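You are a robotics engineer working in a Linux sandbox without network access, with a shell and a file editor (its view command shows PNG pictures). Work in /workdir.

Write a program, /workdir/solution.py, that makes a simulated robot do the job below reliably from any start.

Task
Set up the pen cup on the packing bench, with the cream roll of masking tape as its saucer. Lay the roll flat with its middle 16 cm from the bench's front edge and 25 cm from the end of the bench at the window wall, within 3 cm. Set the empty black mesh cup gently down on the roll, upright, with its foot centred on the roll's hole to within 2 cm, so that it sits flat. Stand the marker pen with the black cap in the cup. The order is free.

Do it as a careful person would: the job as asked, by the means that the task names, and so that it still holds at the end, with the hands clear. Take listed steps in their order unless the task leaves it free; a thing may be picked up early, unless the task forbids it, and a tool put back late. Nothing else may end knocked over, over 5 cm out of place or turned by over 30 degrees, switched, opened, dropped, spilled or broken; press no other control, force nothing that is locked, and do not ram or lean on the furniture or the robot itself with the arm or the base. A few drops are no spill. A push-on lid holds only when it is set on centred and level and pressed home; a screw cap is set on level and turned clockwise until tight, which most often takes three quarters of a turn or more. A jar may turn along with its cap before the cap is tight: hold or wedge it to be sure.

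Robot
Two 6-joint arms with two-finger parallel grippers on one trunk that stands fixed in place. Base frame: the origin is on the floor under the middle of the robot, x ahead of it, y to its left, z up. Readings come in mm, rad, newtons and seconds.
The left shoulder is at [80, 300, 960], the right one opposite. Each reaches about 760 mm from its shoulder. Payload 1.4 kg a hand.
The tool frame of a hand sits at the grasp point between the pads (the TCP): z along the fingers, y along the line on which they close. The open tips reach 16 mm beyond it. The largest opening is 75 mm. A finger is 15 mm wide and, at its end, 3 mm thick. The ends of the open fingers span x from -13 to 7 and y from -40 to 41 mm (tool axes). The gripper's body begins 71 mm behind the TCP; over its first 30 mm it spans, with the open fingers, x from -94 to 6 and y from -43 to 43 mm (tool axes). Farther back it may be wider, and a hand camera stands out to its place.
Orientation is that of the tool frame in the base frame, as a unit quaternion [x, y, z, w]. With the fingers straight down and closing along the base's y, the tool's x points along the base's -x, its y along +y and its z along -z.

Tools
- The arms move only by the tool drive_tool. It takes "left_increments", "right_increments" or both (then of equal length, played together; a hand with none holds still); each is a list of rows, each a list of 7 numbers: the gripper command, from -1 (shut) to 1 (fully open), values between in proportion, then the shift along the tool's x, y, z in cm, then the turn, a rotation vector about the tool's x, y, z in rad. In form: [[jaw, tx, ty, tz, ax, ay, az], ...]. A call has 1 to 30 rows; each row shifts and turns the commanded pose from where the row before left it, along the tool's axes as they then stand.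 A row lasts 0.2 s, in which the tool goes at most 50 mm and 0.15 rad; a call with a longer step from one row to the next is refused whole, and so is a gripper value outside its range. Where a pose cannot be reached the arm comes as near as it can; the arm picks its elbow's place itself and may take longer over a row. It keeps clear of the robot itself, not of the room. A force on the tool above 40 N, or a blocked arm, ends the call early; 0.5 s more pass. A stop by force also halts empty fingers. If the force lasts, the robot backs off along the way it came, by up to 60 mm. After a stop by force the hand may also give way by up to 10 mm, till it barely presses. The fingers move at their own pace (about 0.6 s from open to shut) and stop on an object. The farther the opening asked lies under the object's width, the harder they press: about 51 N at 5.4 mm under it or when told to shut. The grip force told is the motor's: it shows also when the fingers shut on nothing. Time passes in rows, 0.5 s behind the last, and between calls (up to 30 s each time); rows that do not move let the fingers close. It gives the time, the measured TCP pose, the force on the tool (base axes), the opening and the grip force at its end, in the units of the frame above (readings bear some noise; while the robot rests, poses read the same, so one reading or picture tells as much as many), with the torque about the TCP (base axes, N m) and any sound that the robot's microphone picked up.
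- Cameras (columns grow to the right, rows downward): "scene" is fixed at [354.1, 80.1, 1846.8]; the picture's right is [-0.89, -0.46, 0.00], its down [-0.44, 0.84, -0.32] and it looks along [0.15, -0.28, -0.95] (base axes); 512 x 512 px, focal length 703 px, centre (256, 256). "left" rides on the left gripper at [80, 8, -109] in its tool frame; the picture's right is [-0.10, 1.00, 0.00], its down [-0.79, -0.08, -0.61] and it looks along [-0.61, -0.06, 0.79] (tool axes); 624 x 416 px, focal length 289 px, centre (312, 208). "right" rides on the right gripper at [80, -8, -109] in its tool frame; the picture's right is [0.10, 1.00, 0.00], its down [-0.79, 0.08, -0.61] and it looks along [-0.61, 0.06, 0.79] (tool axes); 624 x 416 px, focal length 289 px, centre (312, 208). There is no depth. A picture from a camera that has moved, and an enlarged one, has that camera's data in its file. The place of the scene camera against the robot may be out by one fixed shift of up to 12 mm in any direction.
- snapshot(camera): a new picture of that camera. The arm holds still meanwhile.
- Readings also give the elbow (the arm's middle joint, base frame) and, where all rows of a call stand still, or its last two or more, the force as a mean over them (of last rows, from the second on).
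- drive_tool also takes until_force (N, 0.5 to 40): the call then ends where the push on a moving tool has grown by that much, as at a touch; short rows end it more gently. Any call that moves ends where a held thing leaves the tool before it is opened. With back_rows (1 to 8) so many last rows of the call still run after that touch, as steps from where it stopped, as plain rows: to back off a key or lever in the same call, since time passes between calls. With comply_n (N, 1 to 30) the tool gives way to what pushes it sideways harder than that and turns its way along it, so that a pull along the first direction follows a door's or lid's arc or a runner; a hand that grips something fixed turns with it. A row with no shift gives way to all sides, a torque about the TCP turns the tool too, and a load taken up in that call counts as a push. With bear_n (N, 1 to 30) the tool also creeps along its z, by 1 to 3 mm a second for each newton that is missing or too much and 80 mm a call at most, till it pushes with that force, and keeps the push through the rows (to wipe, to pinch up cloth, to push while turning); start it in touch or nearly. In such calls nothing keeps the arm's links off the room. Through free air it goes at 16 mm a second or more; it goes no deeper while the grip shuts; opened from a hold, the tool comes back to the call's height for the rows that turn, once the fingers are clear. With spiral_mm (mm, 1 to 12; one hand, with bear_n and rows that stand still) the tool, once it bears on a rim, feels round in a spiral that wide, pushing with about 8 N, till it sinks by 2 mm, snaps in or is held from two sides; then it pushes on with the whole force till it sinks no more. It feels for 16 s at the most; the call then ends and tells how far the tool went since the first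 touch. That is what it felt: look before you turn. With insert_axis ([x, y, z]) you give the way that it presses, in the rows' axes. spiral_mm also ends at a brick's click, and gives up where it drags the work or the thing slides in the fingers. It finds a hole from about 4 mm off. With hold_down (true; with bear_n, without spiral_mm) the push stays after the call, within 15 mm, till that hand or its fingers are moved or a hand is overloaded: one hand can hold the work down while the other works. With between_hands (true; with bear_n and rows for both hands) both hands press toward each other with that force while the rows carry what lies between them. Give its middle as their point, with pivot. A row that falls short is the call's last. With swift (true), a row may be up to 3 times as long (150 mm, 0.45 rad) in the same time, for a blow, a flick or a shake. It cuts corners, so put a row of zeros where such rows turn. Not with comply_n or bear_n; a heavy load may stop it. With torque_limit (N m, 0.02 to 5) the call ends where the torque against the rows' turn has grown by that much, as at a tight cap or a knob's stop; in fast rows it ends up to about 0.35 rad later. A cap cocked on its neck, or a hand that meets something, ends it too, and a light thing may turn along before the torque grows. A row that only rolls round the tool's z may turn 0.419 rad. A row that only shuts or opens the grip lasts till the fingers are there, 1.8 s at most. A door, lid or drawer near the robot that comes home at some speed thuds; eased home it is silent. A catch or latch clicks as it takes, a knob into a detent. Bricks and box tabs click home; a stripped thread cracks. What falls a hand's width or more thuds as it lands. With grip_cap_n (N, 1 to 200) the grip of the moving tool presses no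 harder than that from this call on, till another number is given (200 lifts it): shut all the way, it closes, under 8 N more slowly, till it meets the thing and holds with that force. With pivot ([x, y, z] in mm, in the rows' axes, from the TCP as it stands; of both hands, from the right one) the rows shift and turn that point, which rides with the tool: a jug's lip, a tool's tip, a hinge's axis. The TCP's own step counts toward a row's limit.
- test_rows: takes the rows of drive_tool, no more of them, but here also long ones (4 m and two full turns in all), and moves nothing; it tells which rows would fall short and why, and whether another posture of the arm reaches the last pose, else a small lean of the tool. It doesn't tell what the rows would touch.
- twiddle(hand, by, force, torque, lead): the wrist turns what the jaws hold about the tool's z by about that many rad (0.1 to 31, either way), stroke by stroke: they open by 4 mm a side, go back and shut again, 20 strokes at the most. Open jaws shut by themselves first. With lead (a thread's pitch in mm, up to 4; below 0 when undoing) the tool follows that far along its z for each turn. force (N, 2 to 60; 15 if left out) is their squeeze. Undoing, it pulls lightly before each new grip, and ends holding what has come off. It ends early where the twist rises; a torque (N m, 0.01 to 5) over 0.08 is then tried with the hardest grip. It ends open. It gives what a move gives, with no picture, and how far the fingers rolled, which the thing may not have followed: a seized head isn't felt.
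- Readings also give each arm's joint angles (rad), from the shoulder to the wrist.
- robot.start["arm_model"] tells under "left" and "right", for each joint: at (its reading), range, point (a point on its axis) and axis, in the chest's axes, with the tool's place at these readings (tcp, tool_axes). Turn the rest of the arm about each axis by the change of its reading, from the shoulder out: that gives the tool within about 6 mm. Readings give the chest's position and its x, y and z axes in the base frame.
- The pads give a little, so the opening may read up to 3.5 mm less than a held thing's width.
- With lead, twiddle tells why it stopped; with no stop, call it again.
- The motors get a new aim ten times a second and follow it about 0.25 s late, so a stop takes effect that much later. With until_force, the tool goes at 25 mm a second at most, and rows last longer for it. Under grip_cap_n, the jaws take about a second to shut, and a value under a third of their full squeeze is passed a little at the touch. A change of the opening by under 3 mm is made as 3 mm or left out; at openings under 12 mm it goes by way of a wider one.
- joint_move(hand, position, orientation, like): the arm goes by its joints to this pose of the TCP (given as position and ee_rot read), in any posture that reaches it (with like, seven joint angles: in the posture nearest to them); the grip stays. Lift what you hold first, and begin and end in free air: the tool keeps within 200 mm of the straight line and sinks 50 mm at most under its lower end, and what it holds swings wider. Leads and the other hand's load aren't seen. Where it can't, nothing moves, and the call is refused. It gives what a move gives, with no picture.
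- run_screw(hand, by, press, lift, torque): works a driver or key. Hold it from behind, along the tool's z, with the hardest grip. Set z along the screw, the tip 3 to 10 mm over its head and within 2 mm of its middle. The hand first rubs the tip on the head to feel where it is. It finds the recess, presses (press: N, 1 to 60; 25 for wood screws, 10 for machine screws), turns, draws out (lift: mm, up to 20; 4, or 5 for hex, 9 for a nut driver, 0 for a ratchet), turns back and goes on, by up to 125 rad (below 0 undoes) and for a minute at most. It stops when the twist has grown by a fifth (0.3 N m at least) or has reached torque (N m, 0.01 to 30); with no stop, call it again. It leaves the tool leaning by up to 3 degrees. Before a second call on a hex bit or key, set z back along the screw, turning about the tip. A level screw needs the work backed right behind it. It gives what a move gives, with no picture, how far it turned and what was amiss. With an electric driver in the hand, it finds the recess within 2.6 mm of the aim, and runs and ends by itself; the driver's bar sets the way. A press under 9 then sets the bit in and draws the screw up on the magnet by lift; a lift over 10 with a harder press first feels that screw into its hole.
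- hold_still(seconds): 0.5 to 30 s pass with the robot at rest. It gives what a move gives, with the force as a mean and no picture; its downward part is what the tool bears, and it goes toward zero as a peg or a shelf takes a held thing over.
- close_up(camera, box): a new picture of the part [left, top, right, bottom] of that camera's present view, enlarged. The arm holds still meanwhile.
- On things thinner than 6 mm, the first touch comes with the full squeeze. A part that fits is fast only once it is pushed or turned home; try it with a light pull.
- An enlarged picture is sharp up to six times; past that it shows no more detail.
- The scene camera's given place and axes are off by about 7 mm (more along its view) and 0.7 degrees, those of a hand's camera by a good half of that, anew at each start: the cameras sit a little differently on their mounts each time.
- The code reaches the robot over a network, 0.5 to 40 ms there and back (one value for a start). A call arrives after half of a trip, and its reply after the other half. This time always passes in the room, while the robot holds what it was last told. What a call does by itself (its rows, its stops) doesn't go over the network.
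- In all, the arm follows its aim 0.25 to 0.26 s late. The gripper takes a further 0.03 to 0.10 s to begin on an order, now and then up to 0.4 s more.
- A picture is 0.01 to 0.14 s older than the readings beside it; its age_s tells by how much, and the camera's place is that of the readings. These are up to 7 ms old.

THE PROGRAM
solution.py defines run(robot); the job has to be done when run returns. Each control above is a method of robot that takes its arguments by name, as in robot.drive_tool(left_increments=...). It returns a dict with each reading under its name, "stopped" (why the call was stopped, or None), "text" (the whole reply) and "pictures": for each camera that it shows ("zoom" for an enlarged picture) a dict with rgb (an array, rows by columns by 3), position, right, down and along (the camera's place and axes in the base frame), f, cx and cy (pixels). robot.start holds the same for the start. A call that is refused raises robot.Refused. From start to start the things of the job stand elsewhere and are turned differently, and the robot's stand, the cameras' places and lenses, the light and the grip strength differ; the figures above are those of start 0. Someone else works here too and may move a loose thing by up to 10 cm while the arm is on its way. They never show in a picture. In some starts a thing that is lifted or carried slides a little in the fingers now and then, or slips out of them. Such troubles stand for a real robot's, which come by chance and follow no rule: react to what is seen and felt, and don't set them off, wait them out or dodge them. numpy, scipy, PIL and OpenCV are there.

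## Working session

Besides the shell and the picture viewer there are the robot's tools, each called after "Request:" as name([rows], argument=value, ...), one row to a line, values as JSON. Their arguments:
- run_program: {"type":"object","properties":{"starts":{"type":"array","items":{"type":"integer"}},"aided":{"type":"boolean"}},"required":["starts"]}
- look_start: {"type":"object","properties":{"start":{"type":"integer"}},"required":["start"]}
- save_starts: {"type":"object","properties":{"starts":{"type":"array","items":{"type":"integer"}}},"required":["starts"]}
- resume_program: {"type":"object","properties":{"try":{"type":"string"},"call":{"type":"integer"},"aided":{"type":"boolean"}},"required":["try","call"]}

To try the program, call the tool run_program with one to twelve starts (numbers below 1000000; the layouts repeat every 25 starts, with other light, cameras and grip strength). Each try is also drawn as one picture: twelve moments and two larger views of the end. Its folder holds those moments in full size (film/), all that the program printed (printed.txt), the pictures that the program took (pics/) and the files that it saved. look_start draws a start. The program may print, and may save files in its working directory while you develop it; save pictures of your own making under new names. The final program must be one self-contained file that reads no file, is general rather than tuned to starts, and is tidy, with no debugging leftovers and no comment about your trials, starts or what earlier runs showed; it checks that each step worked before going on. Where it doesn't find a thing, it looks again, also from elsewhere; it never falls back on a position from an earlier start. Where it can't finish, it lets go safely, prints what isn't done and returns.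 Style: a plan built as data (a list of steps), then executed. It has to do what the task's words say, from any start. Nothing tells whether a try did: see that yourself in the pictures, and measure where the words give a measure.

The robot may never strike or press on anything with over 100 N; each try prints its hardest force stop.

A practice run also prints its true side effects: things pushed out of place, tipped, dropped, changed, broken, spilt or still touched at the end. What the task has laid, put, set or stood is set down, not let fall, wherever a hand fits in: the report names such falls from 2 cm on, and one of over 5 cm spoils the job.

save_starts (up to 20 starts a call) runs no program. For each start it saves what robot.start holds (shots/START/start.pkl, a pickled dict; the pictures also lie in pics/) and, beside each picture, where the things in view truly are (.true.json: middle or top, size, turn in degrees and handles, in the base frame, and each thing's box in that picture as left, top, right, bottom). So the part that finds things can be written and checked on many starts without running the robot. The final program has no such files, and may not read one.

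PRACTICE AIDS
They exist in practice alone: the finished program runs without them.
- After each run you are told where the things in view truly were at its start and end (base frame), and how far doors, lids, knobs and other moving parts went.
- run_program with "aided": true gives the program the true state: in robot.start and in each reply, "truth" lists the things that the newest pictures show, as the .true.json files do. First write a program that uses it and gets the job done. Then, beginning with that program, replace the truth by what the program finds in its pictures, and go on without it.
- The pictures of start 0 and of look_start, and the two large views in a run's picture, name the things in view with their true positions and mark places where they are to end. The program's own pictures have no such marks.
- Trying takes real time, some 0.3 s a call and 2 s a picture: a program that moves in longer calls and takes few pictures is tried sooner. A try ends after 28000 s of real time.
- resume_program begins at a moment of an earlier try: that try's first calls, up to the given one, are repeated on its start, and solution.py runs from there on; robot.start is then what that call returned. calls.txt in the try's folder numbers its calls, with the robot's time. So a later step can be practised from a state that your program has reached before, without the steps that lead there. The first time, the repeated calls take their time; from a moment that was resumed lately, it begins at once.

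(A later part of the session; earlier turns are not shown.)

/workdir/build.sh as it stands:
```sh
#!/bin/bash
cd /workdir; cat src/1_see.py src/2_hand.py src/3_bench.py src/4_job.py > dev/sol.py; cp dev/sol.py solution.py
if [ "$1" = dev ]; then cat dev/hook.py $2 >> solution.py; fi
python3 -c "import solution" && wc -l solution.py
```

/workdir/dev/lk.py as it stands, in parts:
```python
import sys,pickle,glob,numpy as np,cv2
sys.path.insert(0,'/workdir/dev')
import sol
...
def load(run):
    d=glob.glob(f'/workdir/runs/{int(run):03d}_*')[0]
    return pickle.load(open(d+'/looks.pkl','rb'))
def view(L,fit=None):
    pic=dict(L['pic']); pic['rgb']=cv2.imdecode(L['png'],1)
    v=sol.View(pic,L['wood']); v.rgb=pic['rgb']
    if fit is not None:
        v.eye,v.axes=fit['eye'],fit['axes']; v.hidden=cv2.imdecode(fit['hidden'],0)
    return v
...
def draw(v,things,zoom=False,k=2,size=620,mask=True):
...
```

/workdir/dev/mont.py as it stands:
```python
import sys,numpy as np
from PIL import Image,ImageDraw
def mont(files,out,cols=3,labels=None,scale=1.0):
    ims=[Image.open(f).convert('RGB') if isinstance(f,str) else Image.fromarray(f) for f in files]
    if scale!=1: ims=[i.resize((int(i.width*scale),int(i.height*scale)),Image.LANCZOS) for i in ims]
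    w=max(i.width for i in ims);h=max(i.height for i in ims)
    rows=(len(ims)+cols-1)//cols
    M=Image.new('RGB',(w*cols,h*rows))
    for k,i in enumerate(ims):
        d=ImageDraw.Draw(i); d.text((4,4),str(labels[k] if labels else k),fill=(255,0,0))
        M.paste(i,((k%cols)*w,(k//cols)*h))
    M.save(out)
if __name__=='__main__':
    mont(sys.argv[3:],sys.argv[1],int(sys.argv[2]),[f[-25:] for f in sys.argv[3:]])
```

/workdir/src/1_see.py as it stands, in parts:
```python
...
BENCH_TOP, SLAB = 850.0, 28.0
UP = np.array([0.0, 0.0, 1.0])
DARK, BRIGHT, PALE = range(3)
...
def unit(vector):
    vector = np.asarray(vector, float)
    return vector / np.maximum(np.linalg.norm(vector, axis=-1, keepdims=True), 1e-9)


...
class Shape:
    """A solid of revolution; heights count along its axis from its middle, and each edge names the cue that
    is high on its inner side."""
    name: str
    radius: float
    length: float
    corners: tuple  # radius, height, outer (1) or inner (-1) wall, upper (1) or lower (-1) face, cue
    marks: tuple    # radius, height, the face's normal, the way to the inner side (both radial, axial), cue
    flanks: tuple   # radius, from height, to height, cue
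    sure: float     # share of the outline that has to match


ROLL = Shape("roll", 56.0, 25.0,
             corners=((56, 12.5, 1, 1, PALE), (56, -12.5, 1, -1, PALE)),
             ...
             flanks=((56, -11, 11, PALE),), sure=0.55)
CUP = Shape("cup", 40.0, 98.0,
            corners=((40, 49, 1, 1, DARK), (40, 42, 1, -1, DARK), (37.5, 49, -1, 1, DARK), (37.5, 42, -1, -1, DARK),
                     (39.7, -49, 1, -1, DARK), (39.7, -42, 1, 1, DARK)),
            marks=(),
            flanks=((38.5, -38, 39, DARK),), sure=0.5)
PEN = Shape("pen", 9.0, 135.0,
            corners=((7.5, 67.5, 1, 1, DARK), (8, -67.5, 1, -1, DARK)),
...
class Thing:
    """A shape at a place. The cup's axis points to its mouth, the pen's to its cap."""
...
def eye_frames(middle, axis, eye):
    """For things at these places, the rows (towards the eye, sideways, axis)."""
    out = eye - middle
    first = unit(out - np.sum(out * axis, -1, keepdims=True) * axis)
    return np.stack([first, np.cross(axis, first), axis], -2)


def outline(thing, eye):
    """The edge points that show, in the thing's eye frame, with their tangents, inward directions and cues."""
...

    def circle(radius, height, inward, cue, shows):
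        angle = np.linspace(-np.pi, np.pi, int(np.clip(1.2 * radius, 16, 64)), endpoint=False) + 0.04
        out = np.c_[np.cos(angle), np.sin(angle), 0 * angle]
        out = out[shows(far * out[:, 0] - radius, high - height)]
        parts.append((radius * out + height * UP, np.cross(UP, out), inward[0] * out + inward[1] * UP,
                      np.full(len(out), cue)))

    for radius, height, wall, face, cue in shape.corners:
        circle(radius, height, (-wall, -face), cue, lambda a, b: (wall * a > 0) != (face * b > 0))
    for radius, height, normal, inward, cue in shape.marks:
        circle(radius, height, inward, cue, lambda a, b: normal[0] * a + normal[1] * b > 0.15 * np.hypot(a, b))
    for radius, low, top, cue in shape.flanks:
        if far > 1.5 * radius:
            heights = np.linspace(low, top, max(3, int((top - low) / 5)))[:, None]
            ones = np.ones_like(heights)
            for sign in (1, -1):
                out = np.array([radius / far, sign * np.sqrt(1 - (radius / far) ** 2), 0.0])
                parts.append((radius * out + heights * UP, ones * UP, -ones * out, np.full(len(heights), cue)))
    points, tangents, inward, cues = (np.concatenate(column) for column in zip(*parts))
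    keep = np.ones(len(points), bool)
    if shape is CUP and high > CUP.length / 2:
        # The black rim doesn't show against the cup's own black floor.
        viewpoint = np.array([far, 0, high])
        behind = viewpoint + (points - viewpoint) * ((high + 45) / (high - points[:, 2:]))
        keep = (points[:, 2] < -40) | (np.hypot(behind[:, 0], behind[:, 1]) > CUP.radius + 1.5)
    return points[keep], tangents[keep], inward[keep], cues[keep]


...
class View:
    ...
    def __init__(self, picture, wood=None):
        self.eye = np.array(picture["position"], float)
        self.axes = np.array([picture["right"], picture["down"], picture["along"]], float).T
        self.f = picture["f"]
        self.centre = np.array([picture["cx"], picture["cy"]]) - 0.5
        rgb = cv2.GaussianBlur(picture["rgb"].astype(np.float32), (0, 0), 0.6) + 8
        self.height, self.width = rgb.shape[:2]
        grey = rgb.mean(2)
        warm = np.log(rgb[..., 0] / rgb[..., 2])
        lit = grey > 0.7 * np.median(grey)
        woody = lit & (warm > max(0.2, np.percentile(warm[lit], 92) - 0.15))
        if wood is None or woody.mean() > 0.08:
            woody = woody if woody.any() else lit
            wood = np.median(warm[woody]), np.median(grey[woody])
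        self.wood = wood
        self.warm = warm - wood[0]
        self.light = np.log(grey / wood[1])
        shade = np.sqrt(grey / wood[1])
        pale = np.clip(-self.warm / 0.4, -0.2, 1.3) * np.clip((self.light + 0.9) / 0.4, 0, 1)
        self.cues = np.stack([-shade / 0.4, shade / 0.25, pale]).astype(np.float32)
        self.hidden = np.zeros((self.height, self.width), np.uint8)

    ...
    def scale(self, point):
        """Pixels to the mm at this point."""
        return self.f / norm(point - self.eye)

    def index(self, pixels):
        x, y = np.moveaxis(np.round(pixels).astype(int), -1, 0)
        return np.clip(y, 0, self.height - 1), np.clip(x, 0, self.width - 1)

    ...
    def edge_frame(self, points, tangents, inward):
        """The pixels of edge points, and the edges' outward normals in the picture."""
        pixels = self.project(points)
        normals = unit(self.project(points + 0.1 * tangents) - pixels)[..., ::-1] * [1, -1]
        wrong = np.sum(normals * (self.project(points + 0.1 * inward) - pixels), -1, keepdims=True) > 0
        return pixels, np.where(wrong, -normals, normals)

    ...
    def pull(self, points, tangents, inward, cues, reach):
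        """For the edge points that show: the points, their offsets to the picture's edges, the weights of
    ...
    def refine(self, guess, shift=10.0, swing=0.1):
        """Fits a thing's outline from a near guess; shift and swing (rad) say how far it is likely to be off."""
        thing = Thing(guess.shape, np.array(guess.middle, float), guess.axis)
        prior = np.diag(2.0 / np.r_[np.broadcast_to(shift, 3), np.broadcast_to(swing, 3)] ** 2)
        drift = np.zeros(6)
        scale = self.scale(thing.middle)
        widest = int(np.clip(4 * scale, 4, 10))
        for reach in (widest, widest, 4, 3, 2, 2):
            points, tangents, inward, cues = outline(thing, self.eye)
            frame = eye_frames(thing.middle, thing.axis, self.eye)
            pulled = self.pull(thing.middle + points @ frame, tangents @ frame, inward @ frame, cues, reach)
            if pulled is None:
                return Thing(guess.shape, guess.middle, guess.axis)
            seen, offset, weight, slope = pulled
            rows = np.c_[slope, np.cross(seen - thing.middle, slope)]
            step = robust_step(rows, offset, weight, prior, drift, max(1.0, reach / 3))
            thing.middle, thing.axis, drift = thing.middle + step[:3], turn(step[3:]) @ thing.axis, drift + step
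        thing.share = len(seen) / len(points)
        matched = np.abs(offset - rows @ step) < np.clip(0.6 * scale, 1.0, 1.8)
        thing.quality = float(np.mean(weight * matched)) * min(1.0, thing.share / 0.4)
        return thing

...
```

View /workdir/view/a.png

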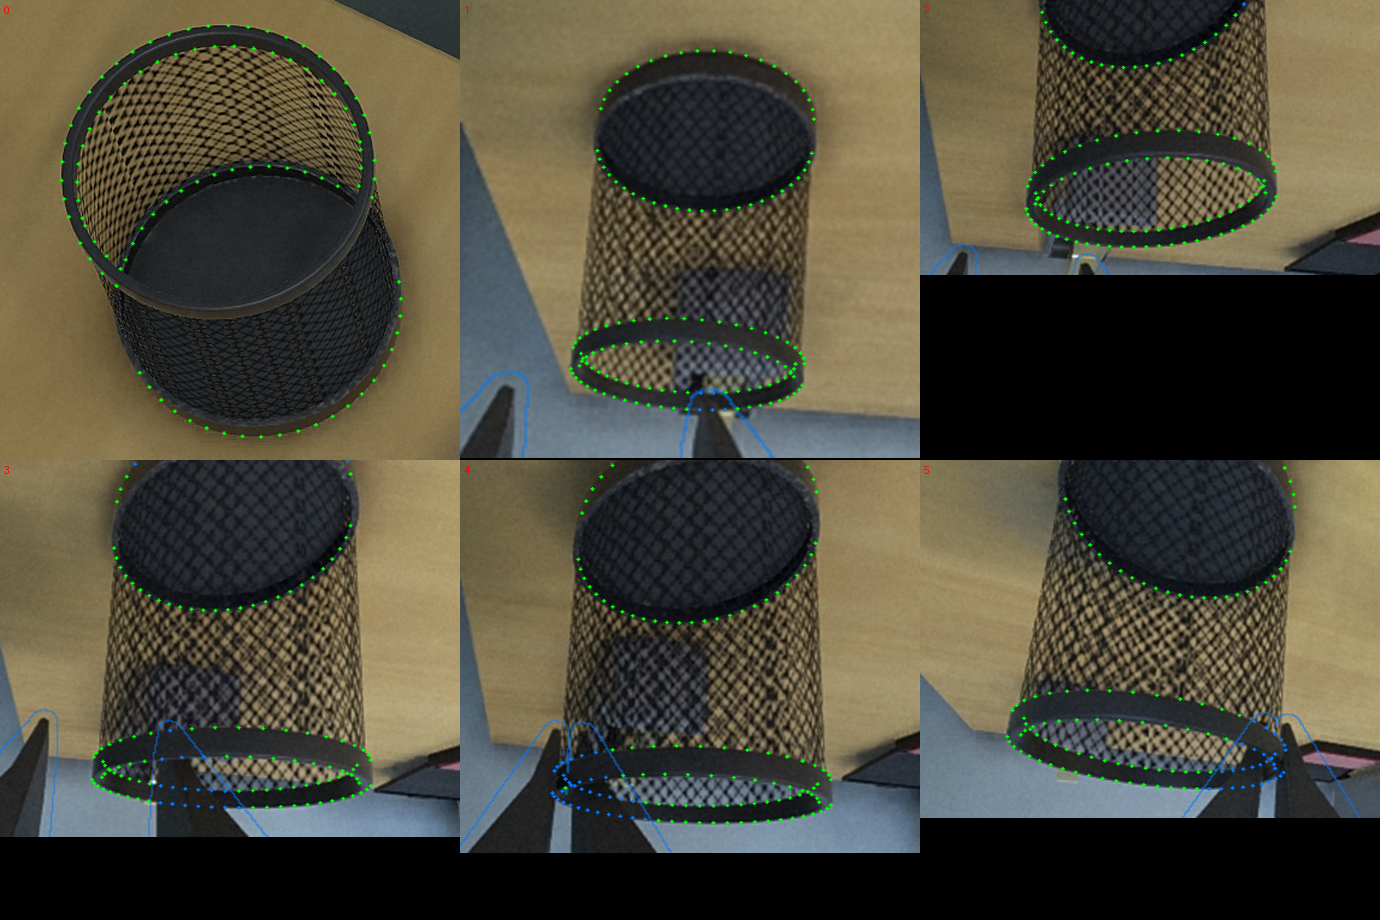

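```bash
cd /workdir; python3 - <<'E'
import re
s=open('src/1_see.py').read()
old=s[s.index("    def circle(radius, height, inward, cue, shows):"):s.index("    for radius, low, top, cue in shape.flanks:")]
new='''    def circle(radius, height):
        """Directions round a circle, and how the eye is seen from there (radial, axial)."""
        angle = np.linspace(-np.pi, np.pi, int(np.clip(1.2 * radius, 16, 64)), endpoint=False) + 0.04
        out = np.c_[np.cos(angle), np.sin(angle), 0 * angle]
        return out, unit(np.c_[far * out[:, 0] - radius, np.full(len(out), high - height)])

    def add(out, radius, height, inward, cue):
        parts.append((radius * out + height * UP, np.cross(UP, out), inward[0] * out + inward[1] * UP,
                      np.full(len(out), cue)))

    for radius, height, wall, face, cue in shape.corners:
        out, to_eye = circle(radius, height)
        shows = (wall * to_eye[:, 0] > 0) != (face * to_eye[:, 1] > 0)
        cut = shape.rounding * (1 - np.abs(to_eye[shows]))
        add(out[shows], radius - wall * cut[:, 1:], height - face * cut[:, :1], (-wall, -face), cue)
    for radius, height, normal, inward, cue in shape.marks:
        out, to_eye = circle(radius, height)
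        add(out[to_eye @ normal > 0.15], radius, height, inward, cue)
'''
s=s.replace(old,new)
s=s.replace("    length: float\n    corners","    length: float\n    rounding: float  # of its corners\n    corners")
s=s.replace('Shape("roll", 56.0, 25.0,','Shape("roll", 56.0, 25.0, 0.5,').replace('Shape("cup", 40.0, 98.0,','Shape("cup", 40.0, 98.0, 1.0,').replace('Shape("pen", 9.0, 135.0,','Shape("pen", 9.0, 135.0, 0.0,')
open('src/1_see.py','w').write(s)
E
./build.sh dev
cat > dev/cal.py <<'E'
import sys; sys.path.insert(0,'/workdir/dev')
from lk import *
from sol import *
np.set_printoptions(precision=2,suppress=True,linewidth=200)
Ls=load(6)
def setshape(p):
    ro,ht,hb,ri,rf,hf,rho,hi,h0=p
    object.__setattr__(CUP,'corners',((ro,ht,1,1,DARK),(ro,hb,1,-1,DARK),(ri,ht,-1,1,DARK),(ri,hi,-1,-1,DARK),(rf,h0,1,-1,DARK),(rf,hf,1,1,DARK)))
    object.__setattr__(CUP,'flanks',()); object.__setattr__(CUP,'rounding',rho)
views=[]
for i,L in enumerate(Ls):
    fs=[f for f in L['fits'] if f['shape']=='cup']
    if fs and (L['pic']['f']>2000 or L['pic']['f']<400) and i not in (32,) and i<60:
        v=view(L,fs[-1]); th=Thing(CUP,fs[-1]['middle'].copy(),fs[-1]['axis'])
        k=int(2*round(v.scale(th.middle)*0.6)+1); k=max(k,3)
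        v.cues[DARK]=cv2.morphologyEx(v.cues[DARK],cv2.MORPH_OPEN,cv2.getStructuringElement(cv2.MORPH_ELLIPSE,(k,k)))
        scene=v.f>2000
        if scene:
            z=L['truth']['cup']['centre'][2]; th.middle=v.eye+(th.middle-v.eye)*(z-v.eye[2])/(th.middle[2]-v.eye[2])
        views.append([i,v,th,scene])
p=np.array([41,49,42.5,37.6,41,-39,1.2,42.5,-49.]); N=len(p)
for it in range(12):
    H=np.eye(N)*0.05; H[1,1]+=1e3; g=np.zeros(N); qs=[]; rs=[]
    for e in views:
        i,v,th,scene=e
        setshape(p); th=v.refine(th,(10,10,0.02) if scene else 10.,0.1); e[2]=th; qs.append(th.quality)
        P,T,I,C=outline(th,v.eye); fr=eye_frames(th.middle,th.axis,v.eye)
        W=th.middle+P@fr
        px,nn=v.edge_frame(W,T@fr,I@fr); s=v.shows(px)
        seen,off,w,slope=v.pull(W,T@fr,I@fr,C,4)
        J=[]
        for k in range(N):
            q=p.copy(); q[k]+=1e-5; setshape(q); J.append(np.sum(((outline(th,v.eye)[0]-P)@fr)[s]*slope,1)/1e-5)
        J=np.array(J).T; setshape(p)
        A=np.c_[slope,np.cross(seen-th.middle,slope)]
        ww=w/(1+(off/1.5)**2)**2; rs.append(np.median(np.abs(off)))
        pr=np.diag([0.01,0.01,1e4 if scene else 0.01,100,100,100])
        AA=np.linalg.inv(A.T@(A*ww[:,None])+pr); AJ=A.T@(J*ww[:,None])
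        H+=J.T@(J*ww[:,None])-AJ.T@AA@AJ; g+=J.T@(ww*off)-AJ.T@AA@(A.T@(ww*off))
    p=p+np.linalg.solve(H,g); print(p,np.mean(qs),np.mean(rs))
print(np.array(qs))
for i,v,th,sc in views: print(i,sc,th.middle,th.axis,round(th.quality,2),Ls[i]['truth']['cup']['centre'])
ims=[draw(v,[(th,(0,255,0))],True,size=690) for i,v,th,sc in views if i in (27,29,30,53)]
mont(ims,'view/a.png',2)
E
python3 dev/cal.py
```

```text
1404 solution.py
[ 40.86  49.    42.71  37.72  40.95 -39.43   0.53  42.5  -48.42] 0.7602679048265729 0.4118698181451431Traceback (most recent call last):
  File "/workdir/dev/cal.py", line 33, in <module>
    q=p.copy(); q[k]+=1e-5; setshape(q); J.append(np.sum(((outline(th,v.eye)[0]-P)@fr)[s]*slope,1)/1e-5)
                                                           ~~~~~~~~~~~~~~~~~~~~^~
ValueError: operands could not be broadcast together with shapes (143,3) (142,3) 
```

View /workdir/view/a.png

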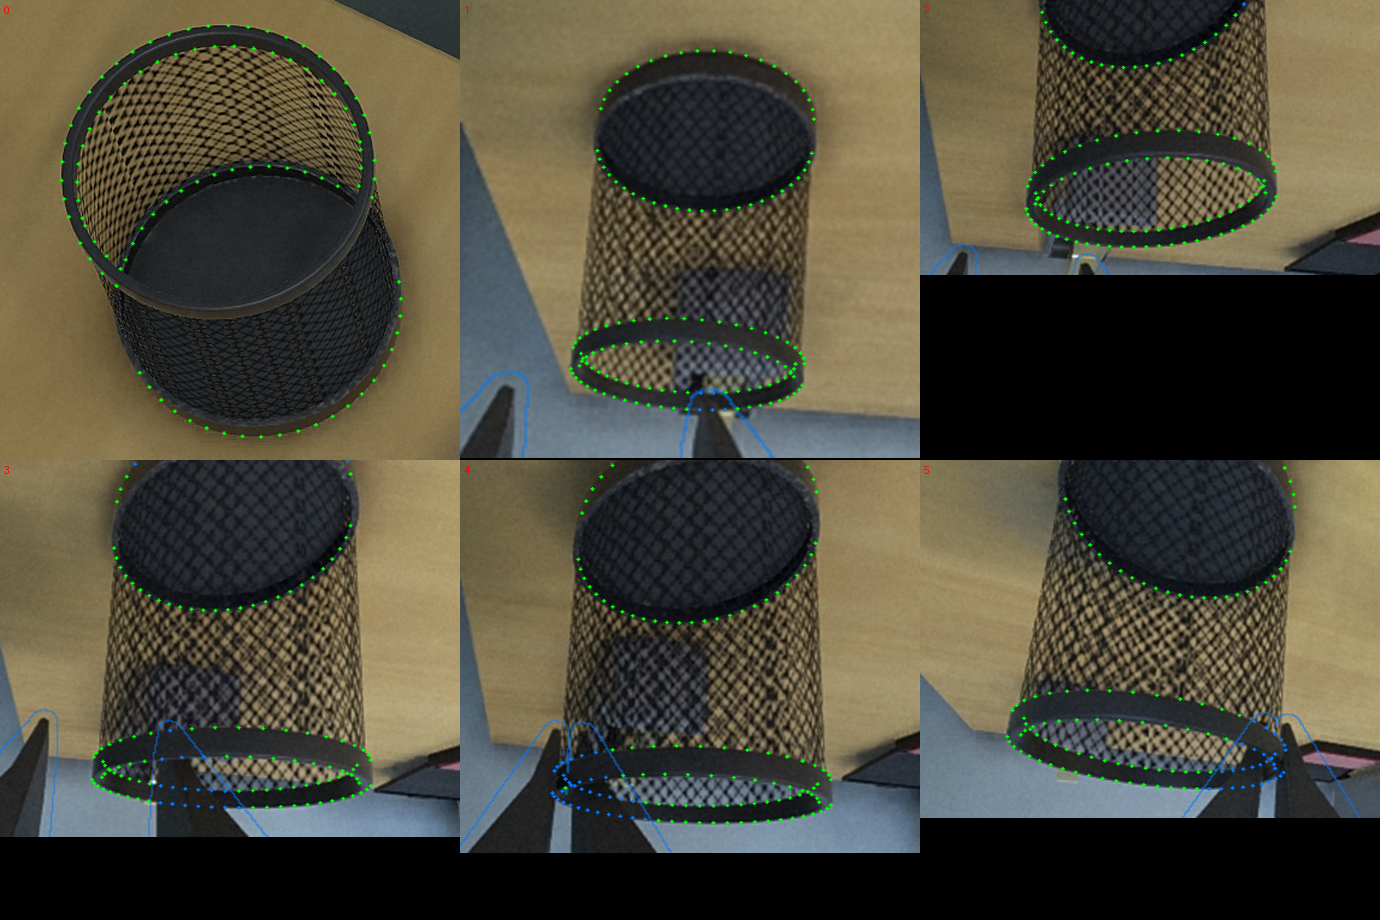

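```bash
cd /workdir; sed -i 's/keep = (points\[:, 2\] < -40)/keep = (points[:, 2] < 0)/' src/1_see.py; ./build.sh dev; sed -i 's/1e-5/1e-8/g' dev/cal.py; python3 dev/cal.py
```

```text
1404 solution.py
[ 40.86  49.    42.71  37.72  40.95 -39.43   0.53  42.5  -48.42] 0.7602679048265729 0.4118698181451431
[ 40.82  49.    42.71  37.77  40.9  -39.41   0.39  42.52 -48.27] 0.7599537415163857 0.343596300176744
[ 40.82  49.    42.72  37.78  40.86 -39.41   0.33  42.54 -48.22] 0.7510645815304348 0.3540604464443667
[ 40.82  49.    42.73  37.79  40.84 -39.39   0.3   42.55 -48.18] 0.7479925666536603 0.3570264178062124
[ 40.82  49.    42.73  37.8   40.83 -39.39   0.29  42.55 -48.18] 0.7476445393902915 0.3571833801189704
[ 40.82  49.    42.73  37.79  40.8  -39.26   0.29  42.56 -47.98] 0.750600448676518 0.35291812613806023
[ 40.82  49.    42.73  37.79  40.77 -39.17   0.29  42.56 -47.84] 0.7508785256317684 0.35618633863383103
[ 40.82  49.    42.72  37.78  40.75 -39.09   0.32  42.55 -47.73] 0.7529735352311816 0.3627437974999858
[ 40.83  49.    42.7   37.77  40.72 -39.01   0.35  42.54 -47.63] 0.7534297491822924 0.36515267075654784
[ 40.82  49.    42.7   37.77  40.7  -38.95   0.36  42.53 -47.53] 0.7507211225373405 0.3591210113705269
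[ 40.82  49.    42.7   37.76  40.67 -38.89   0.38  42.52 -47.45] 0.7513869745390755 0.3597121291479977
[ 40.82  49.    42.71  37.75  40.56 -38.68   0.39  42.52 -47.26] 0.7466420148100171 0.3765630081096398
[0.76 0.74 0.88 0.74 0.71 0.75 0.68 0.69 0.89 0.88 0.69 0.66 0.69 0.69]
7 True [ 662.08 -215.55  899.  ] [ 0.   -0.01  1.  ] 0.76 [665.0, -205.0, 899.0]
21 True [ 662.09 -215.55  899.  ] [ 0.   -0.01  1.  ] 0.74 [665.0, -205.0, 899.0]
27 False [ 665.94 -220.26  901.17] [-0.01 -0.02  1.  ] 0.88 [665.0, -205.0, 899.0]
28 False [ 660.66 -211.69  912.23] [0.02 0.02 1.  ] 0.74 [665.0, -205.0, 899.0]
29 False [ 655.71 -212.28  913.21] [ 0.01 -0.    1.  ] 0.71 [665.0, -205.0, 899.0]
30 False [ 656.5  -214.96  935.67] [ 0.01 -0.    1.  ] 0.75 [666.0, -206.0, 924.0]
35 True [557.36 -68.15 899.  ] [ 0.01 -0.01  1.  ] 0.68 [562.0, -57.0, 899.0]
42 True [557.36 -68.15 899.  ] [ 0.01 -0.01  1.  ] 0.69 [562.0, -57.0, 899.0]
48 False [546.94 -68.05 908.31] [0.02 0.   1.  ] 0.89 [562.0, -57.0, 899.0]
49 False [554.24 -61.51 924.47] [0.02 0.01 1.  ] 0.88 [562.0, -57.0, 899.0]
50 False [555.89 -65.06 923.05] [0.01 0.01 1.  ] 0.69 [562.0, -57.0, 899.0]
51 False [558.95 -63.36 946.09] [0.01 0.02 1.  ] 0.66 [568.0, -53.0, 920.0]
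53 False [ 521.6  -164.31  925.39] [-0.05 -0.02  1.  ] 0.69 [529.0, -149.0, 902.0]
56 True [ 501.19 -167.65  899.  ] [-0.   -0.02  1.  ] 0.69 [504.0, -157.0, 899.0]
```

View /workdir/view/a.png

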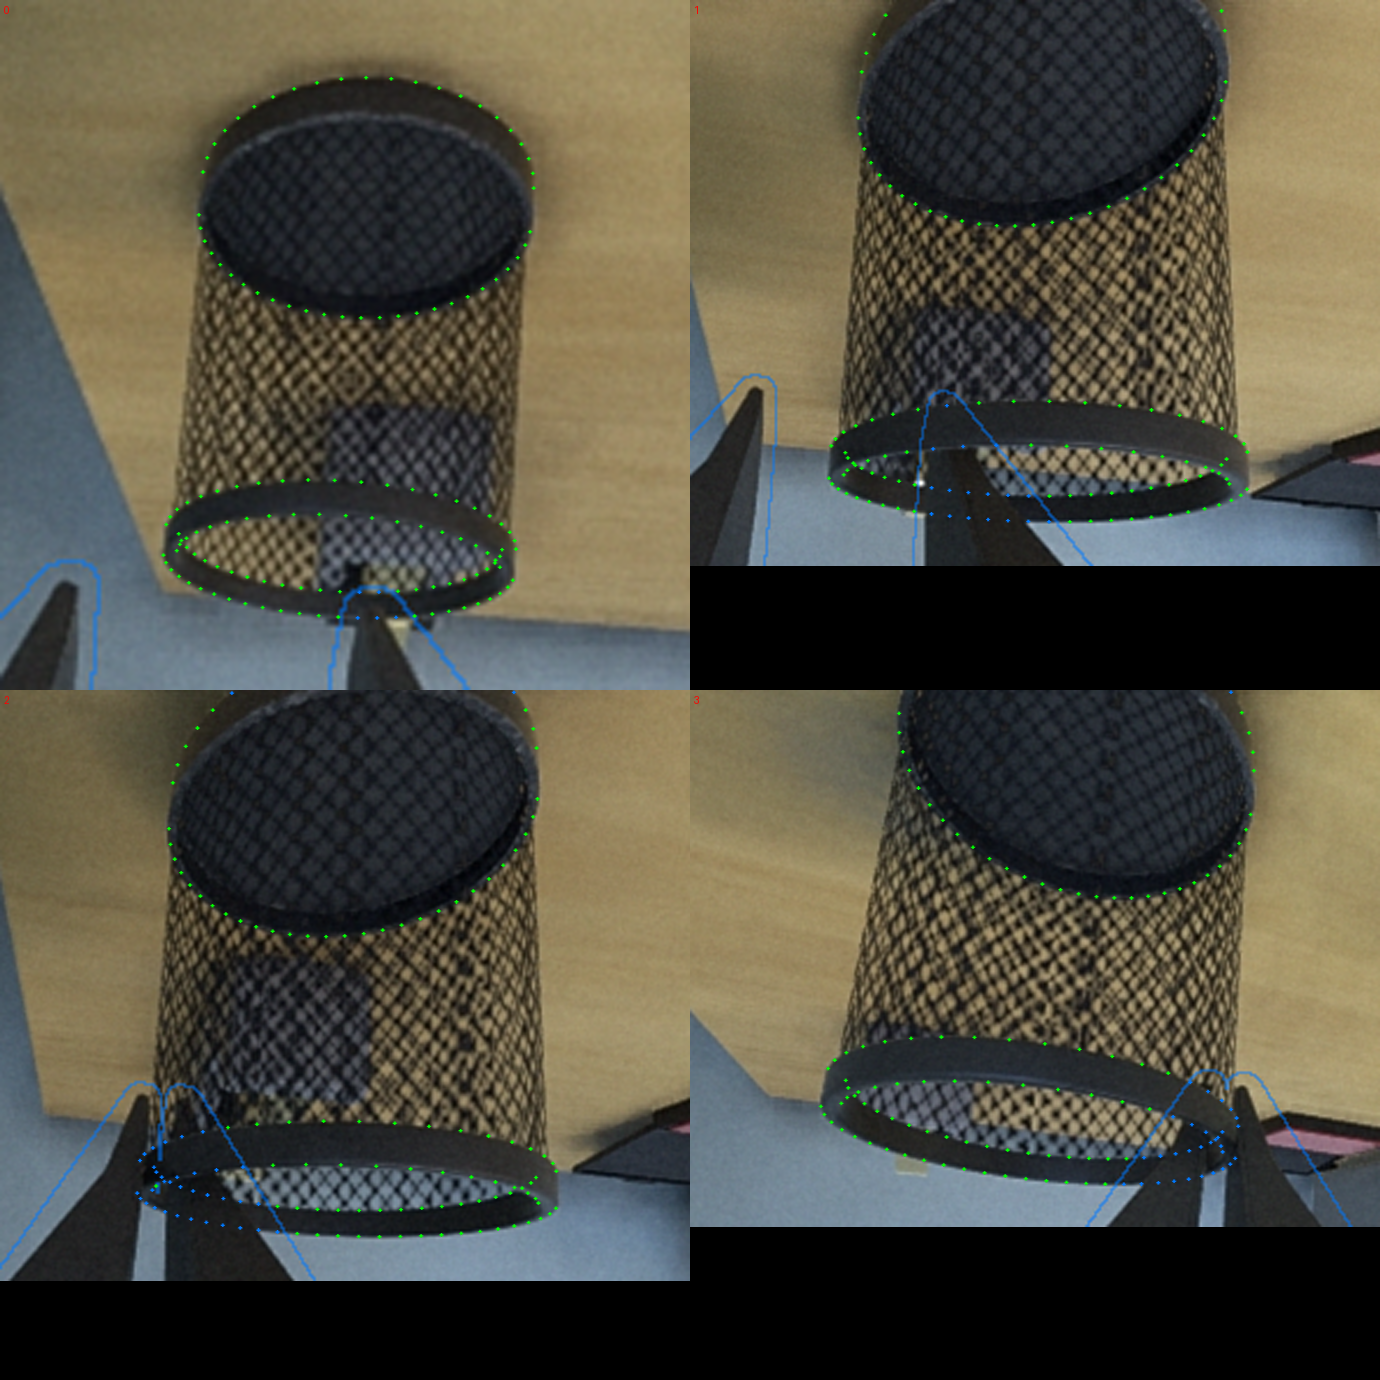

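```bash
cd /workdir; python3 - <<'E'
s=open('src/1_see.py').read()
old=s[s.index("    def circle(radius, height):"):s.index("    for radius, low, top, cue in shape.flanks:")]
new='''    def circle(radius, height, inward, cue, shows):
        angle = np.linspace(-np.pi, np.pi, int(np.clip(1.2 * radius, 16, 64)), endpoint=False) + 0.04
        out = np.c_[np.cos(angle), np.sin(angle), 0 * angle]
        out = out[shows(far * out[:, 0] - radius, high - height)]
        parts.append((radius * out + height * UP, np.cross(UP, out), inward[0] * out + inward[1] * UP,
                      np.full(len(out), cue)))

    for radius, height, wall, face, cue in shape.corners:
        circle(radius, height, (-wall, -face), cue, lambda a, b: (wall * a > 0) != (face * b > 0))
    for radius, height, normal, inward, cue in shape.marks:
        circle(radius, height, inward, cue, lambda a, b: normal[0] * a + normal[1] * b > 0.15 * np.hypot(a, b))
'''
s=s.replace(old,new)
s=s.replace("    rounding: float  # of its corners\n","")
s=s.replace('25.0, 0.5,','25.0,').replace('98.0, 1.0,','98.0,').replace('135.0, 0.0,','135.0,')
open('src/1_see.py','w').write(s)
s=open('dev/cal.py').read()
s=s.replace("ro,ht,hb,ri,rf,hf,rho,hi,h0=p","ro,ht,hb,ri,rf,hf,r0,hi,h0=p").replace("(rf,h0,1,-1,DARK)","(r0,h0,1,-1,DARK)").replace("; object.__setattr__(CUP,'rounding',rho)","")
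s=s.replace("-39,1.2,42.5","-40,40,42.5").replace("H[1,1]+=1e3;","H[1,1]+=1e3; H[8,8]+=1e3;").replace("for i,v,th,sc in views if i in (27,29,30,53)","for i,v,th,sc in views if i in (7,29,35,53)")
open('dev/cal.py','w').write(s)
E
./build.sh dev; python3 dev/cal.py
```

```text
1396 solution.py
[ 40.82  49.    42.73  37.69  40.93 -39.71  39.88  42.73 -49.  ] 0.7326935487134116 0.5738948176481894
[ 40.78  48.99  42.83  37.77  40.87 -39.55  39.76  42.73 -48.99] 0.7490452485425132 0.3971799589593762
[ 40.77  48.99  42.88  37.8   40.84 -39.5   39.67  42.71 -48.99] 0.7620476356574467 0.36298349366656374
[ 40.77  48.98  42.9   37.81  40.82 -39.46  39.58  42.7  -48.98] 0.7654772315706525 0.3787773989939264
[ 40.77  48.97  42.9   37.82  40.8  -39.34  39.47  42.69 -48.98] 0.7671597089086261 0.3698663155415228
[ 40.77  48.97  42.9   37.83  40.79 -39.26  39.38  42.68 -48.97] 0.7748152698789325 0.37106053198554684
[ 40.77  48.96  42.9   37.83  40.78 -39.21  39.3   42.67 -48.97] 0.7765367754868099 0.3680306470819882
[ 40.77  48.96  42.89  37.83  40.77 -39.16  39.22  42.67 -48.96] 0.7714005155222756 0.36826083676091265
[ 40.77  48.95  42.89  37.83  40.78 -39.14  39.16  42.67 -48.96] 0.7712505630084446 0.37115151717028183
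[ 40.77  48.95  42.89  37.83  40.79 -39.15  39.13  42.66 -48.95] 0.7759195864200592 0.3715988640989443
[ 40.77  48.95  42.88  37.84  40.79 -39.14  39.11  42.66 -48.95] 0.778002747467586 0.3676874096521975
[ 40.77  48.94  42.88  37.84  40.79 -39.13  39.09  42.66 -48.95] 0.7768002833638873 0.36512627359479666
[0.84 0.86 0.88 0.75 0.73 0.73 0.72 0.69 0.87 0.86 0.69 0.71 0.72 0.83]
7 True [ 661.74 -215.66  899.  ] [ 0.01 -0.01  1.  ] 0.84 [665.0, -205.0, 899.0]
21 True [ 661.68 -215.72  899.  ] [ 0.01 -0.01  1.  ] 0.86 [665.0, -205.0, 899.0]
27 False [ 666.04 -220.31  901.1 ] [-0.01 -0.02  1.  ] 0.88 [665.0, -205.0, 899.0]
28 False [ 660.77 -211.56  912.13] [0.02 0.02 1.  ] 0.75 [665.0, -205.0, 899.0]
29 False [ 655.31 -212.47  913.23] [ 0.01 -0.01  1.  ] 0.73 [665.0, -205.0, 899.0]
30 False [ 656.11 -215.23  935.73] [ 0.01 -0.    1.  ] 0.73 [666.0, -206.0, 924.0]
35 True [558.03 -68.73 899.  ] [-0.01  0.01  1.  ] 0.72 [562.0, -57.0, 899.0]
42 True [557.26 -68.13 899.  ] [ 0.01 -0.01  1.  ] 0.69 [562.0, -57.0, 899.0]
48 False [546.78 -68.16 908.33] [0.02 0.   1.  ] 0.87 [562.0, -57.0, 899.0]
49 False [554.23 -61.49 924.42] [0.02 0.   1.  ] 0.86 [562.0, -57.0, 899.0]
50 False [556.04 -64.97 922.98] [0.01 0.01 1.  ] 0.69 [562.0, -57.0, 899.0]
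51 False [558.79 -63.31 946.09] [0.01 0.02 1.  ] 0.71 [568.0, -53.0, 920.0]
53 False [ 520.84 -164.17  925.49] [-0.05 -0.02  1.  ] 0.72 [529.0, -149.0, 902.0]
56 True [ 501.04 -167.7   899.  ] [ 0.   -0.01  1.  ] 0.83 [504.0, -157.0, 899.0]
```

View /workdir/view/a.png

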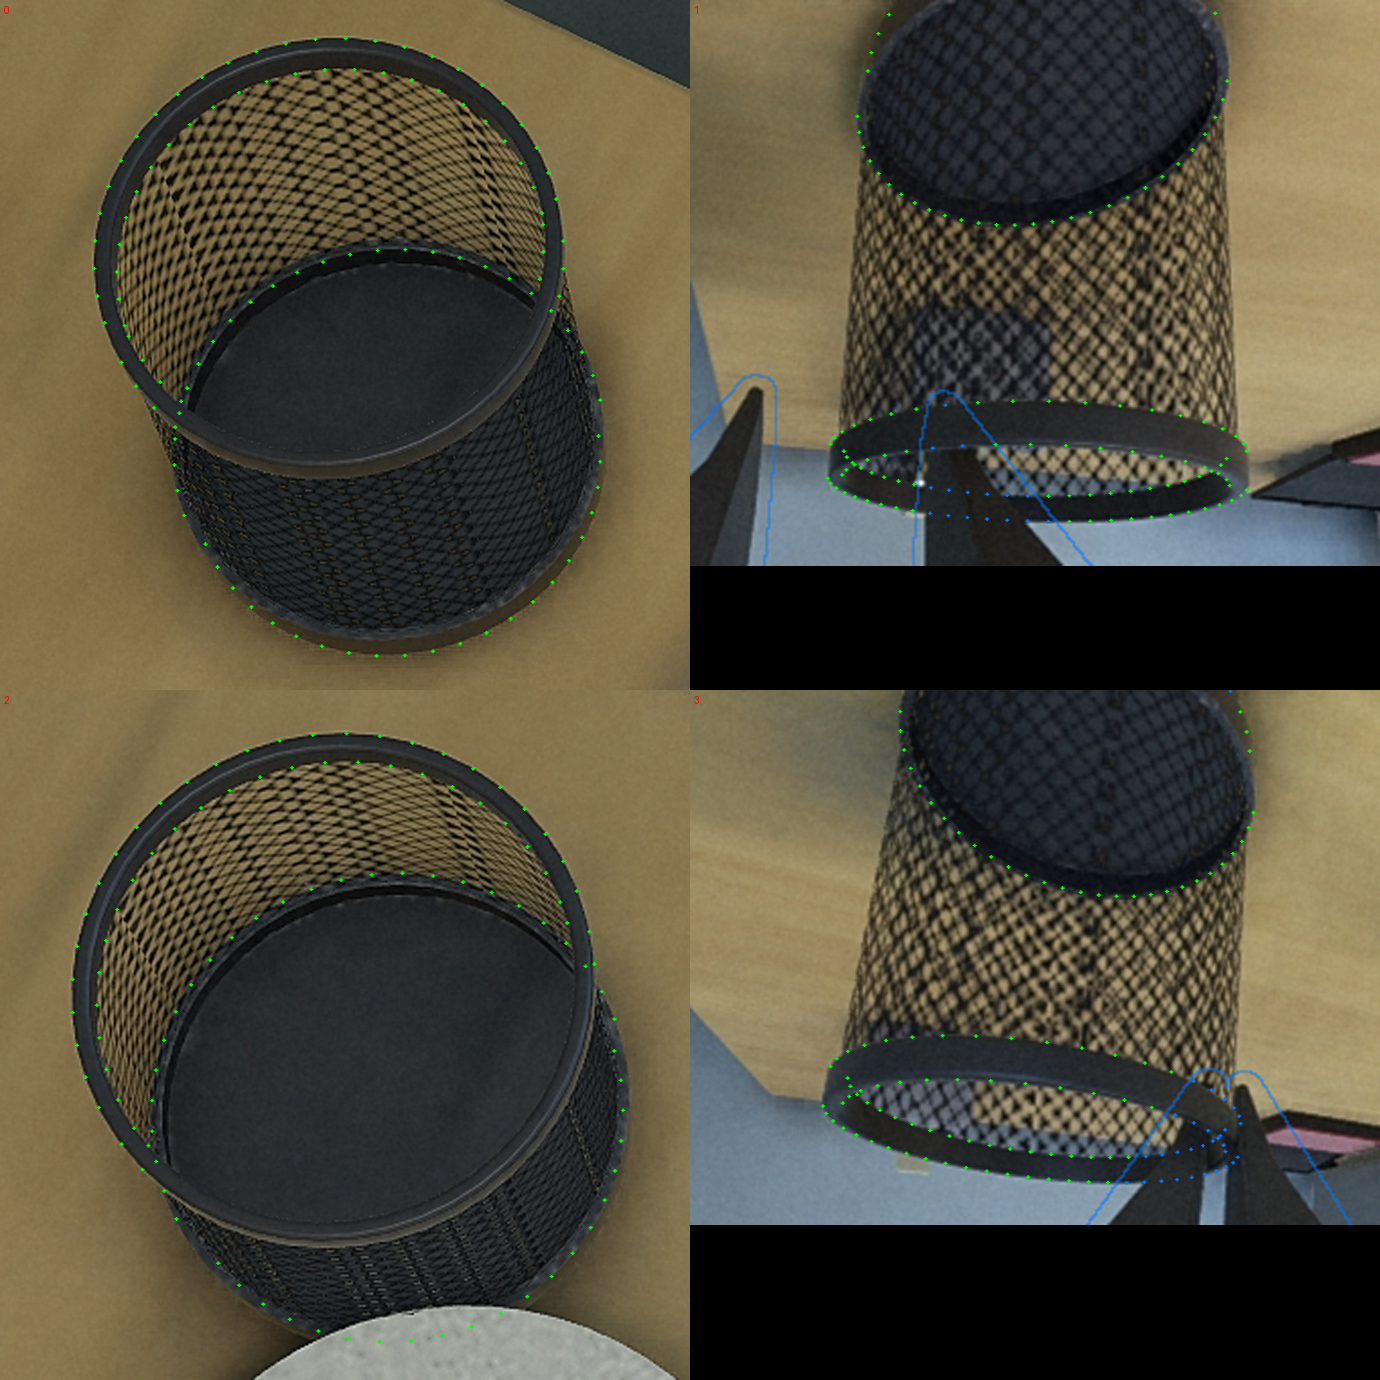

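```bash
cd /workdir; python3 - <<'E'
s=open('src/1_see.py').read()
old=s[s.index("            corners=((40, 49"):s.index("PEN = Shape")]
new='''            corners=((40.8, 49, 1, 1, DARK), (40.8, 42.9, 1, -1, DARK), (37.8, 49, -1, 1, DARK),
                     (37.8, 42.7, -1, -1, DARK), (39.6, -49, 1, -1, DARK), (41, -39.5, 1, 1, DARK)),
            marks=(),
            flanks=((39.5, -36, 39, DARK),), sure=0.5)
'''
s=s.replace(old,new)
s=s.replace('''        self.cues = np.stack([-shade / 0.4, shade / 0.25, pale]).astype(np.float32)
''','''        wires = 2 * round(0.6 * self.f / max(self.eye[2] - BENCH_TOP, 150)) + 1
        solid = cv2.morphologyEx(shade, cv2.MORPH_CLOSE, cv2.getStructuringElement(cv2.MORPH_ELLIPSE, (wires, wires)))
        self.cues = np.stack([-solid / 0.4, shade / 0.25, pale]).astype(np.float32)
''')
s=s.replace("np.clip(0.6 * scale, 1.0, 1.8)","np.clip(0.8 * scale, 1.1, 2.2)")
open('src/1_see.py','w').write(s)
E
./build.sh dev; python3 dev/lk.py 6 8 12.1 61.1 63 36 44 -z
```

```text
1398 solution.py
```

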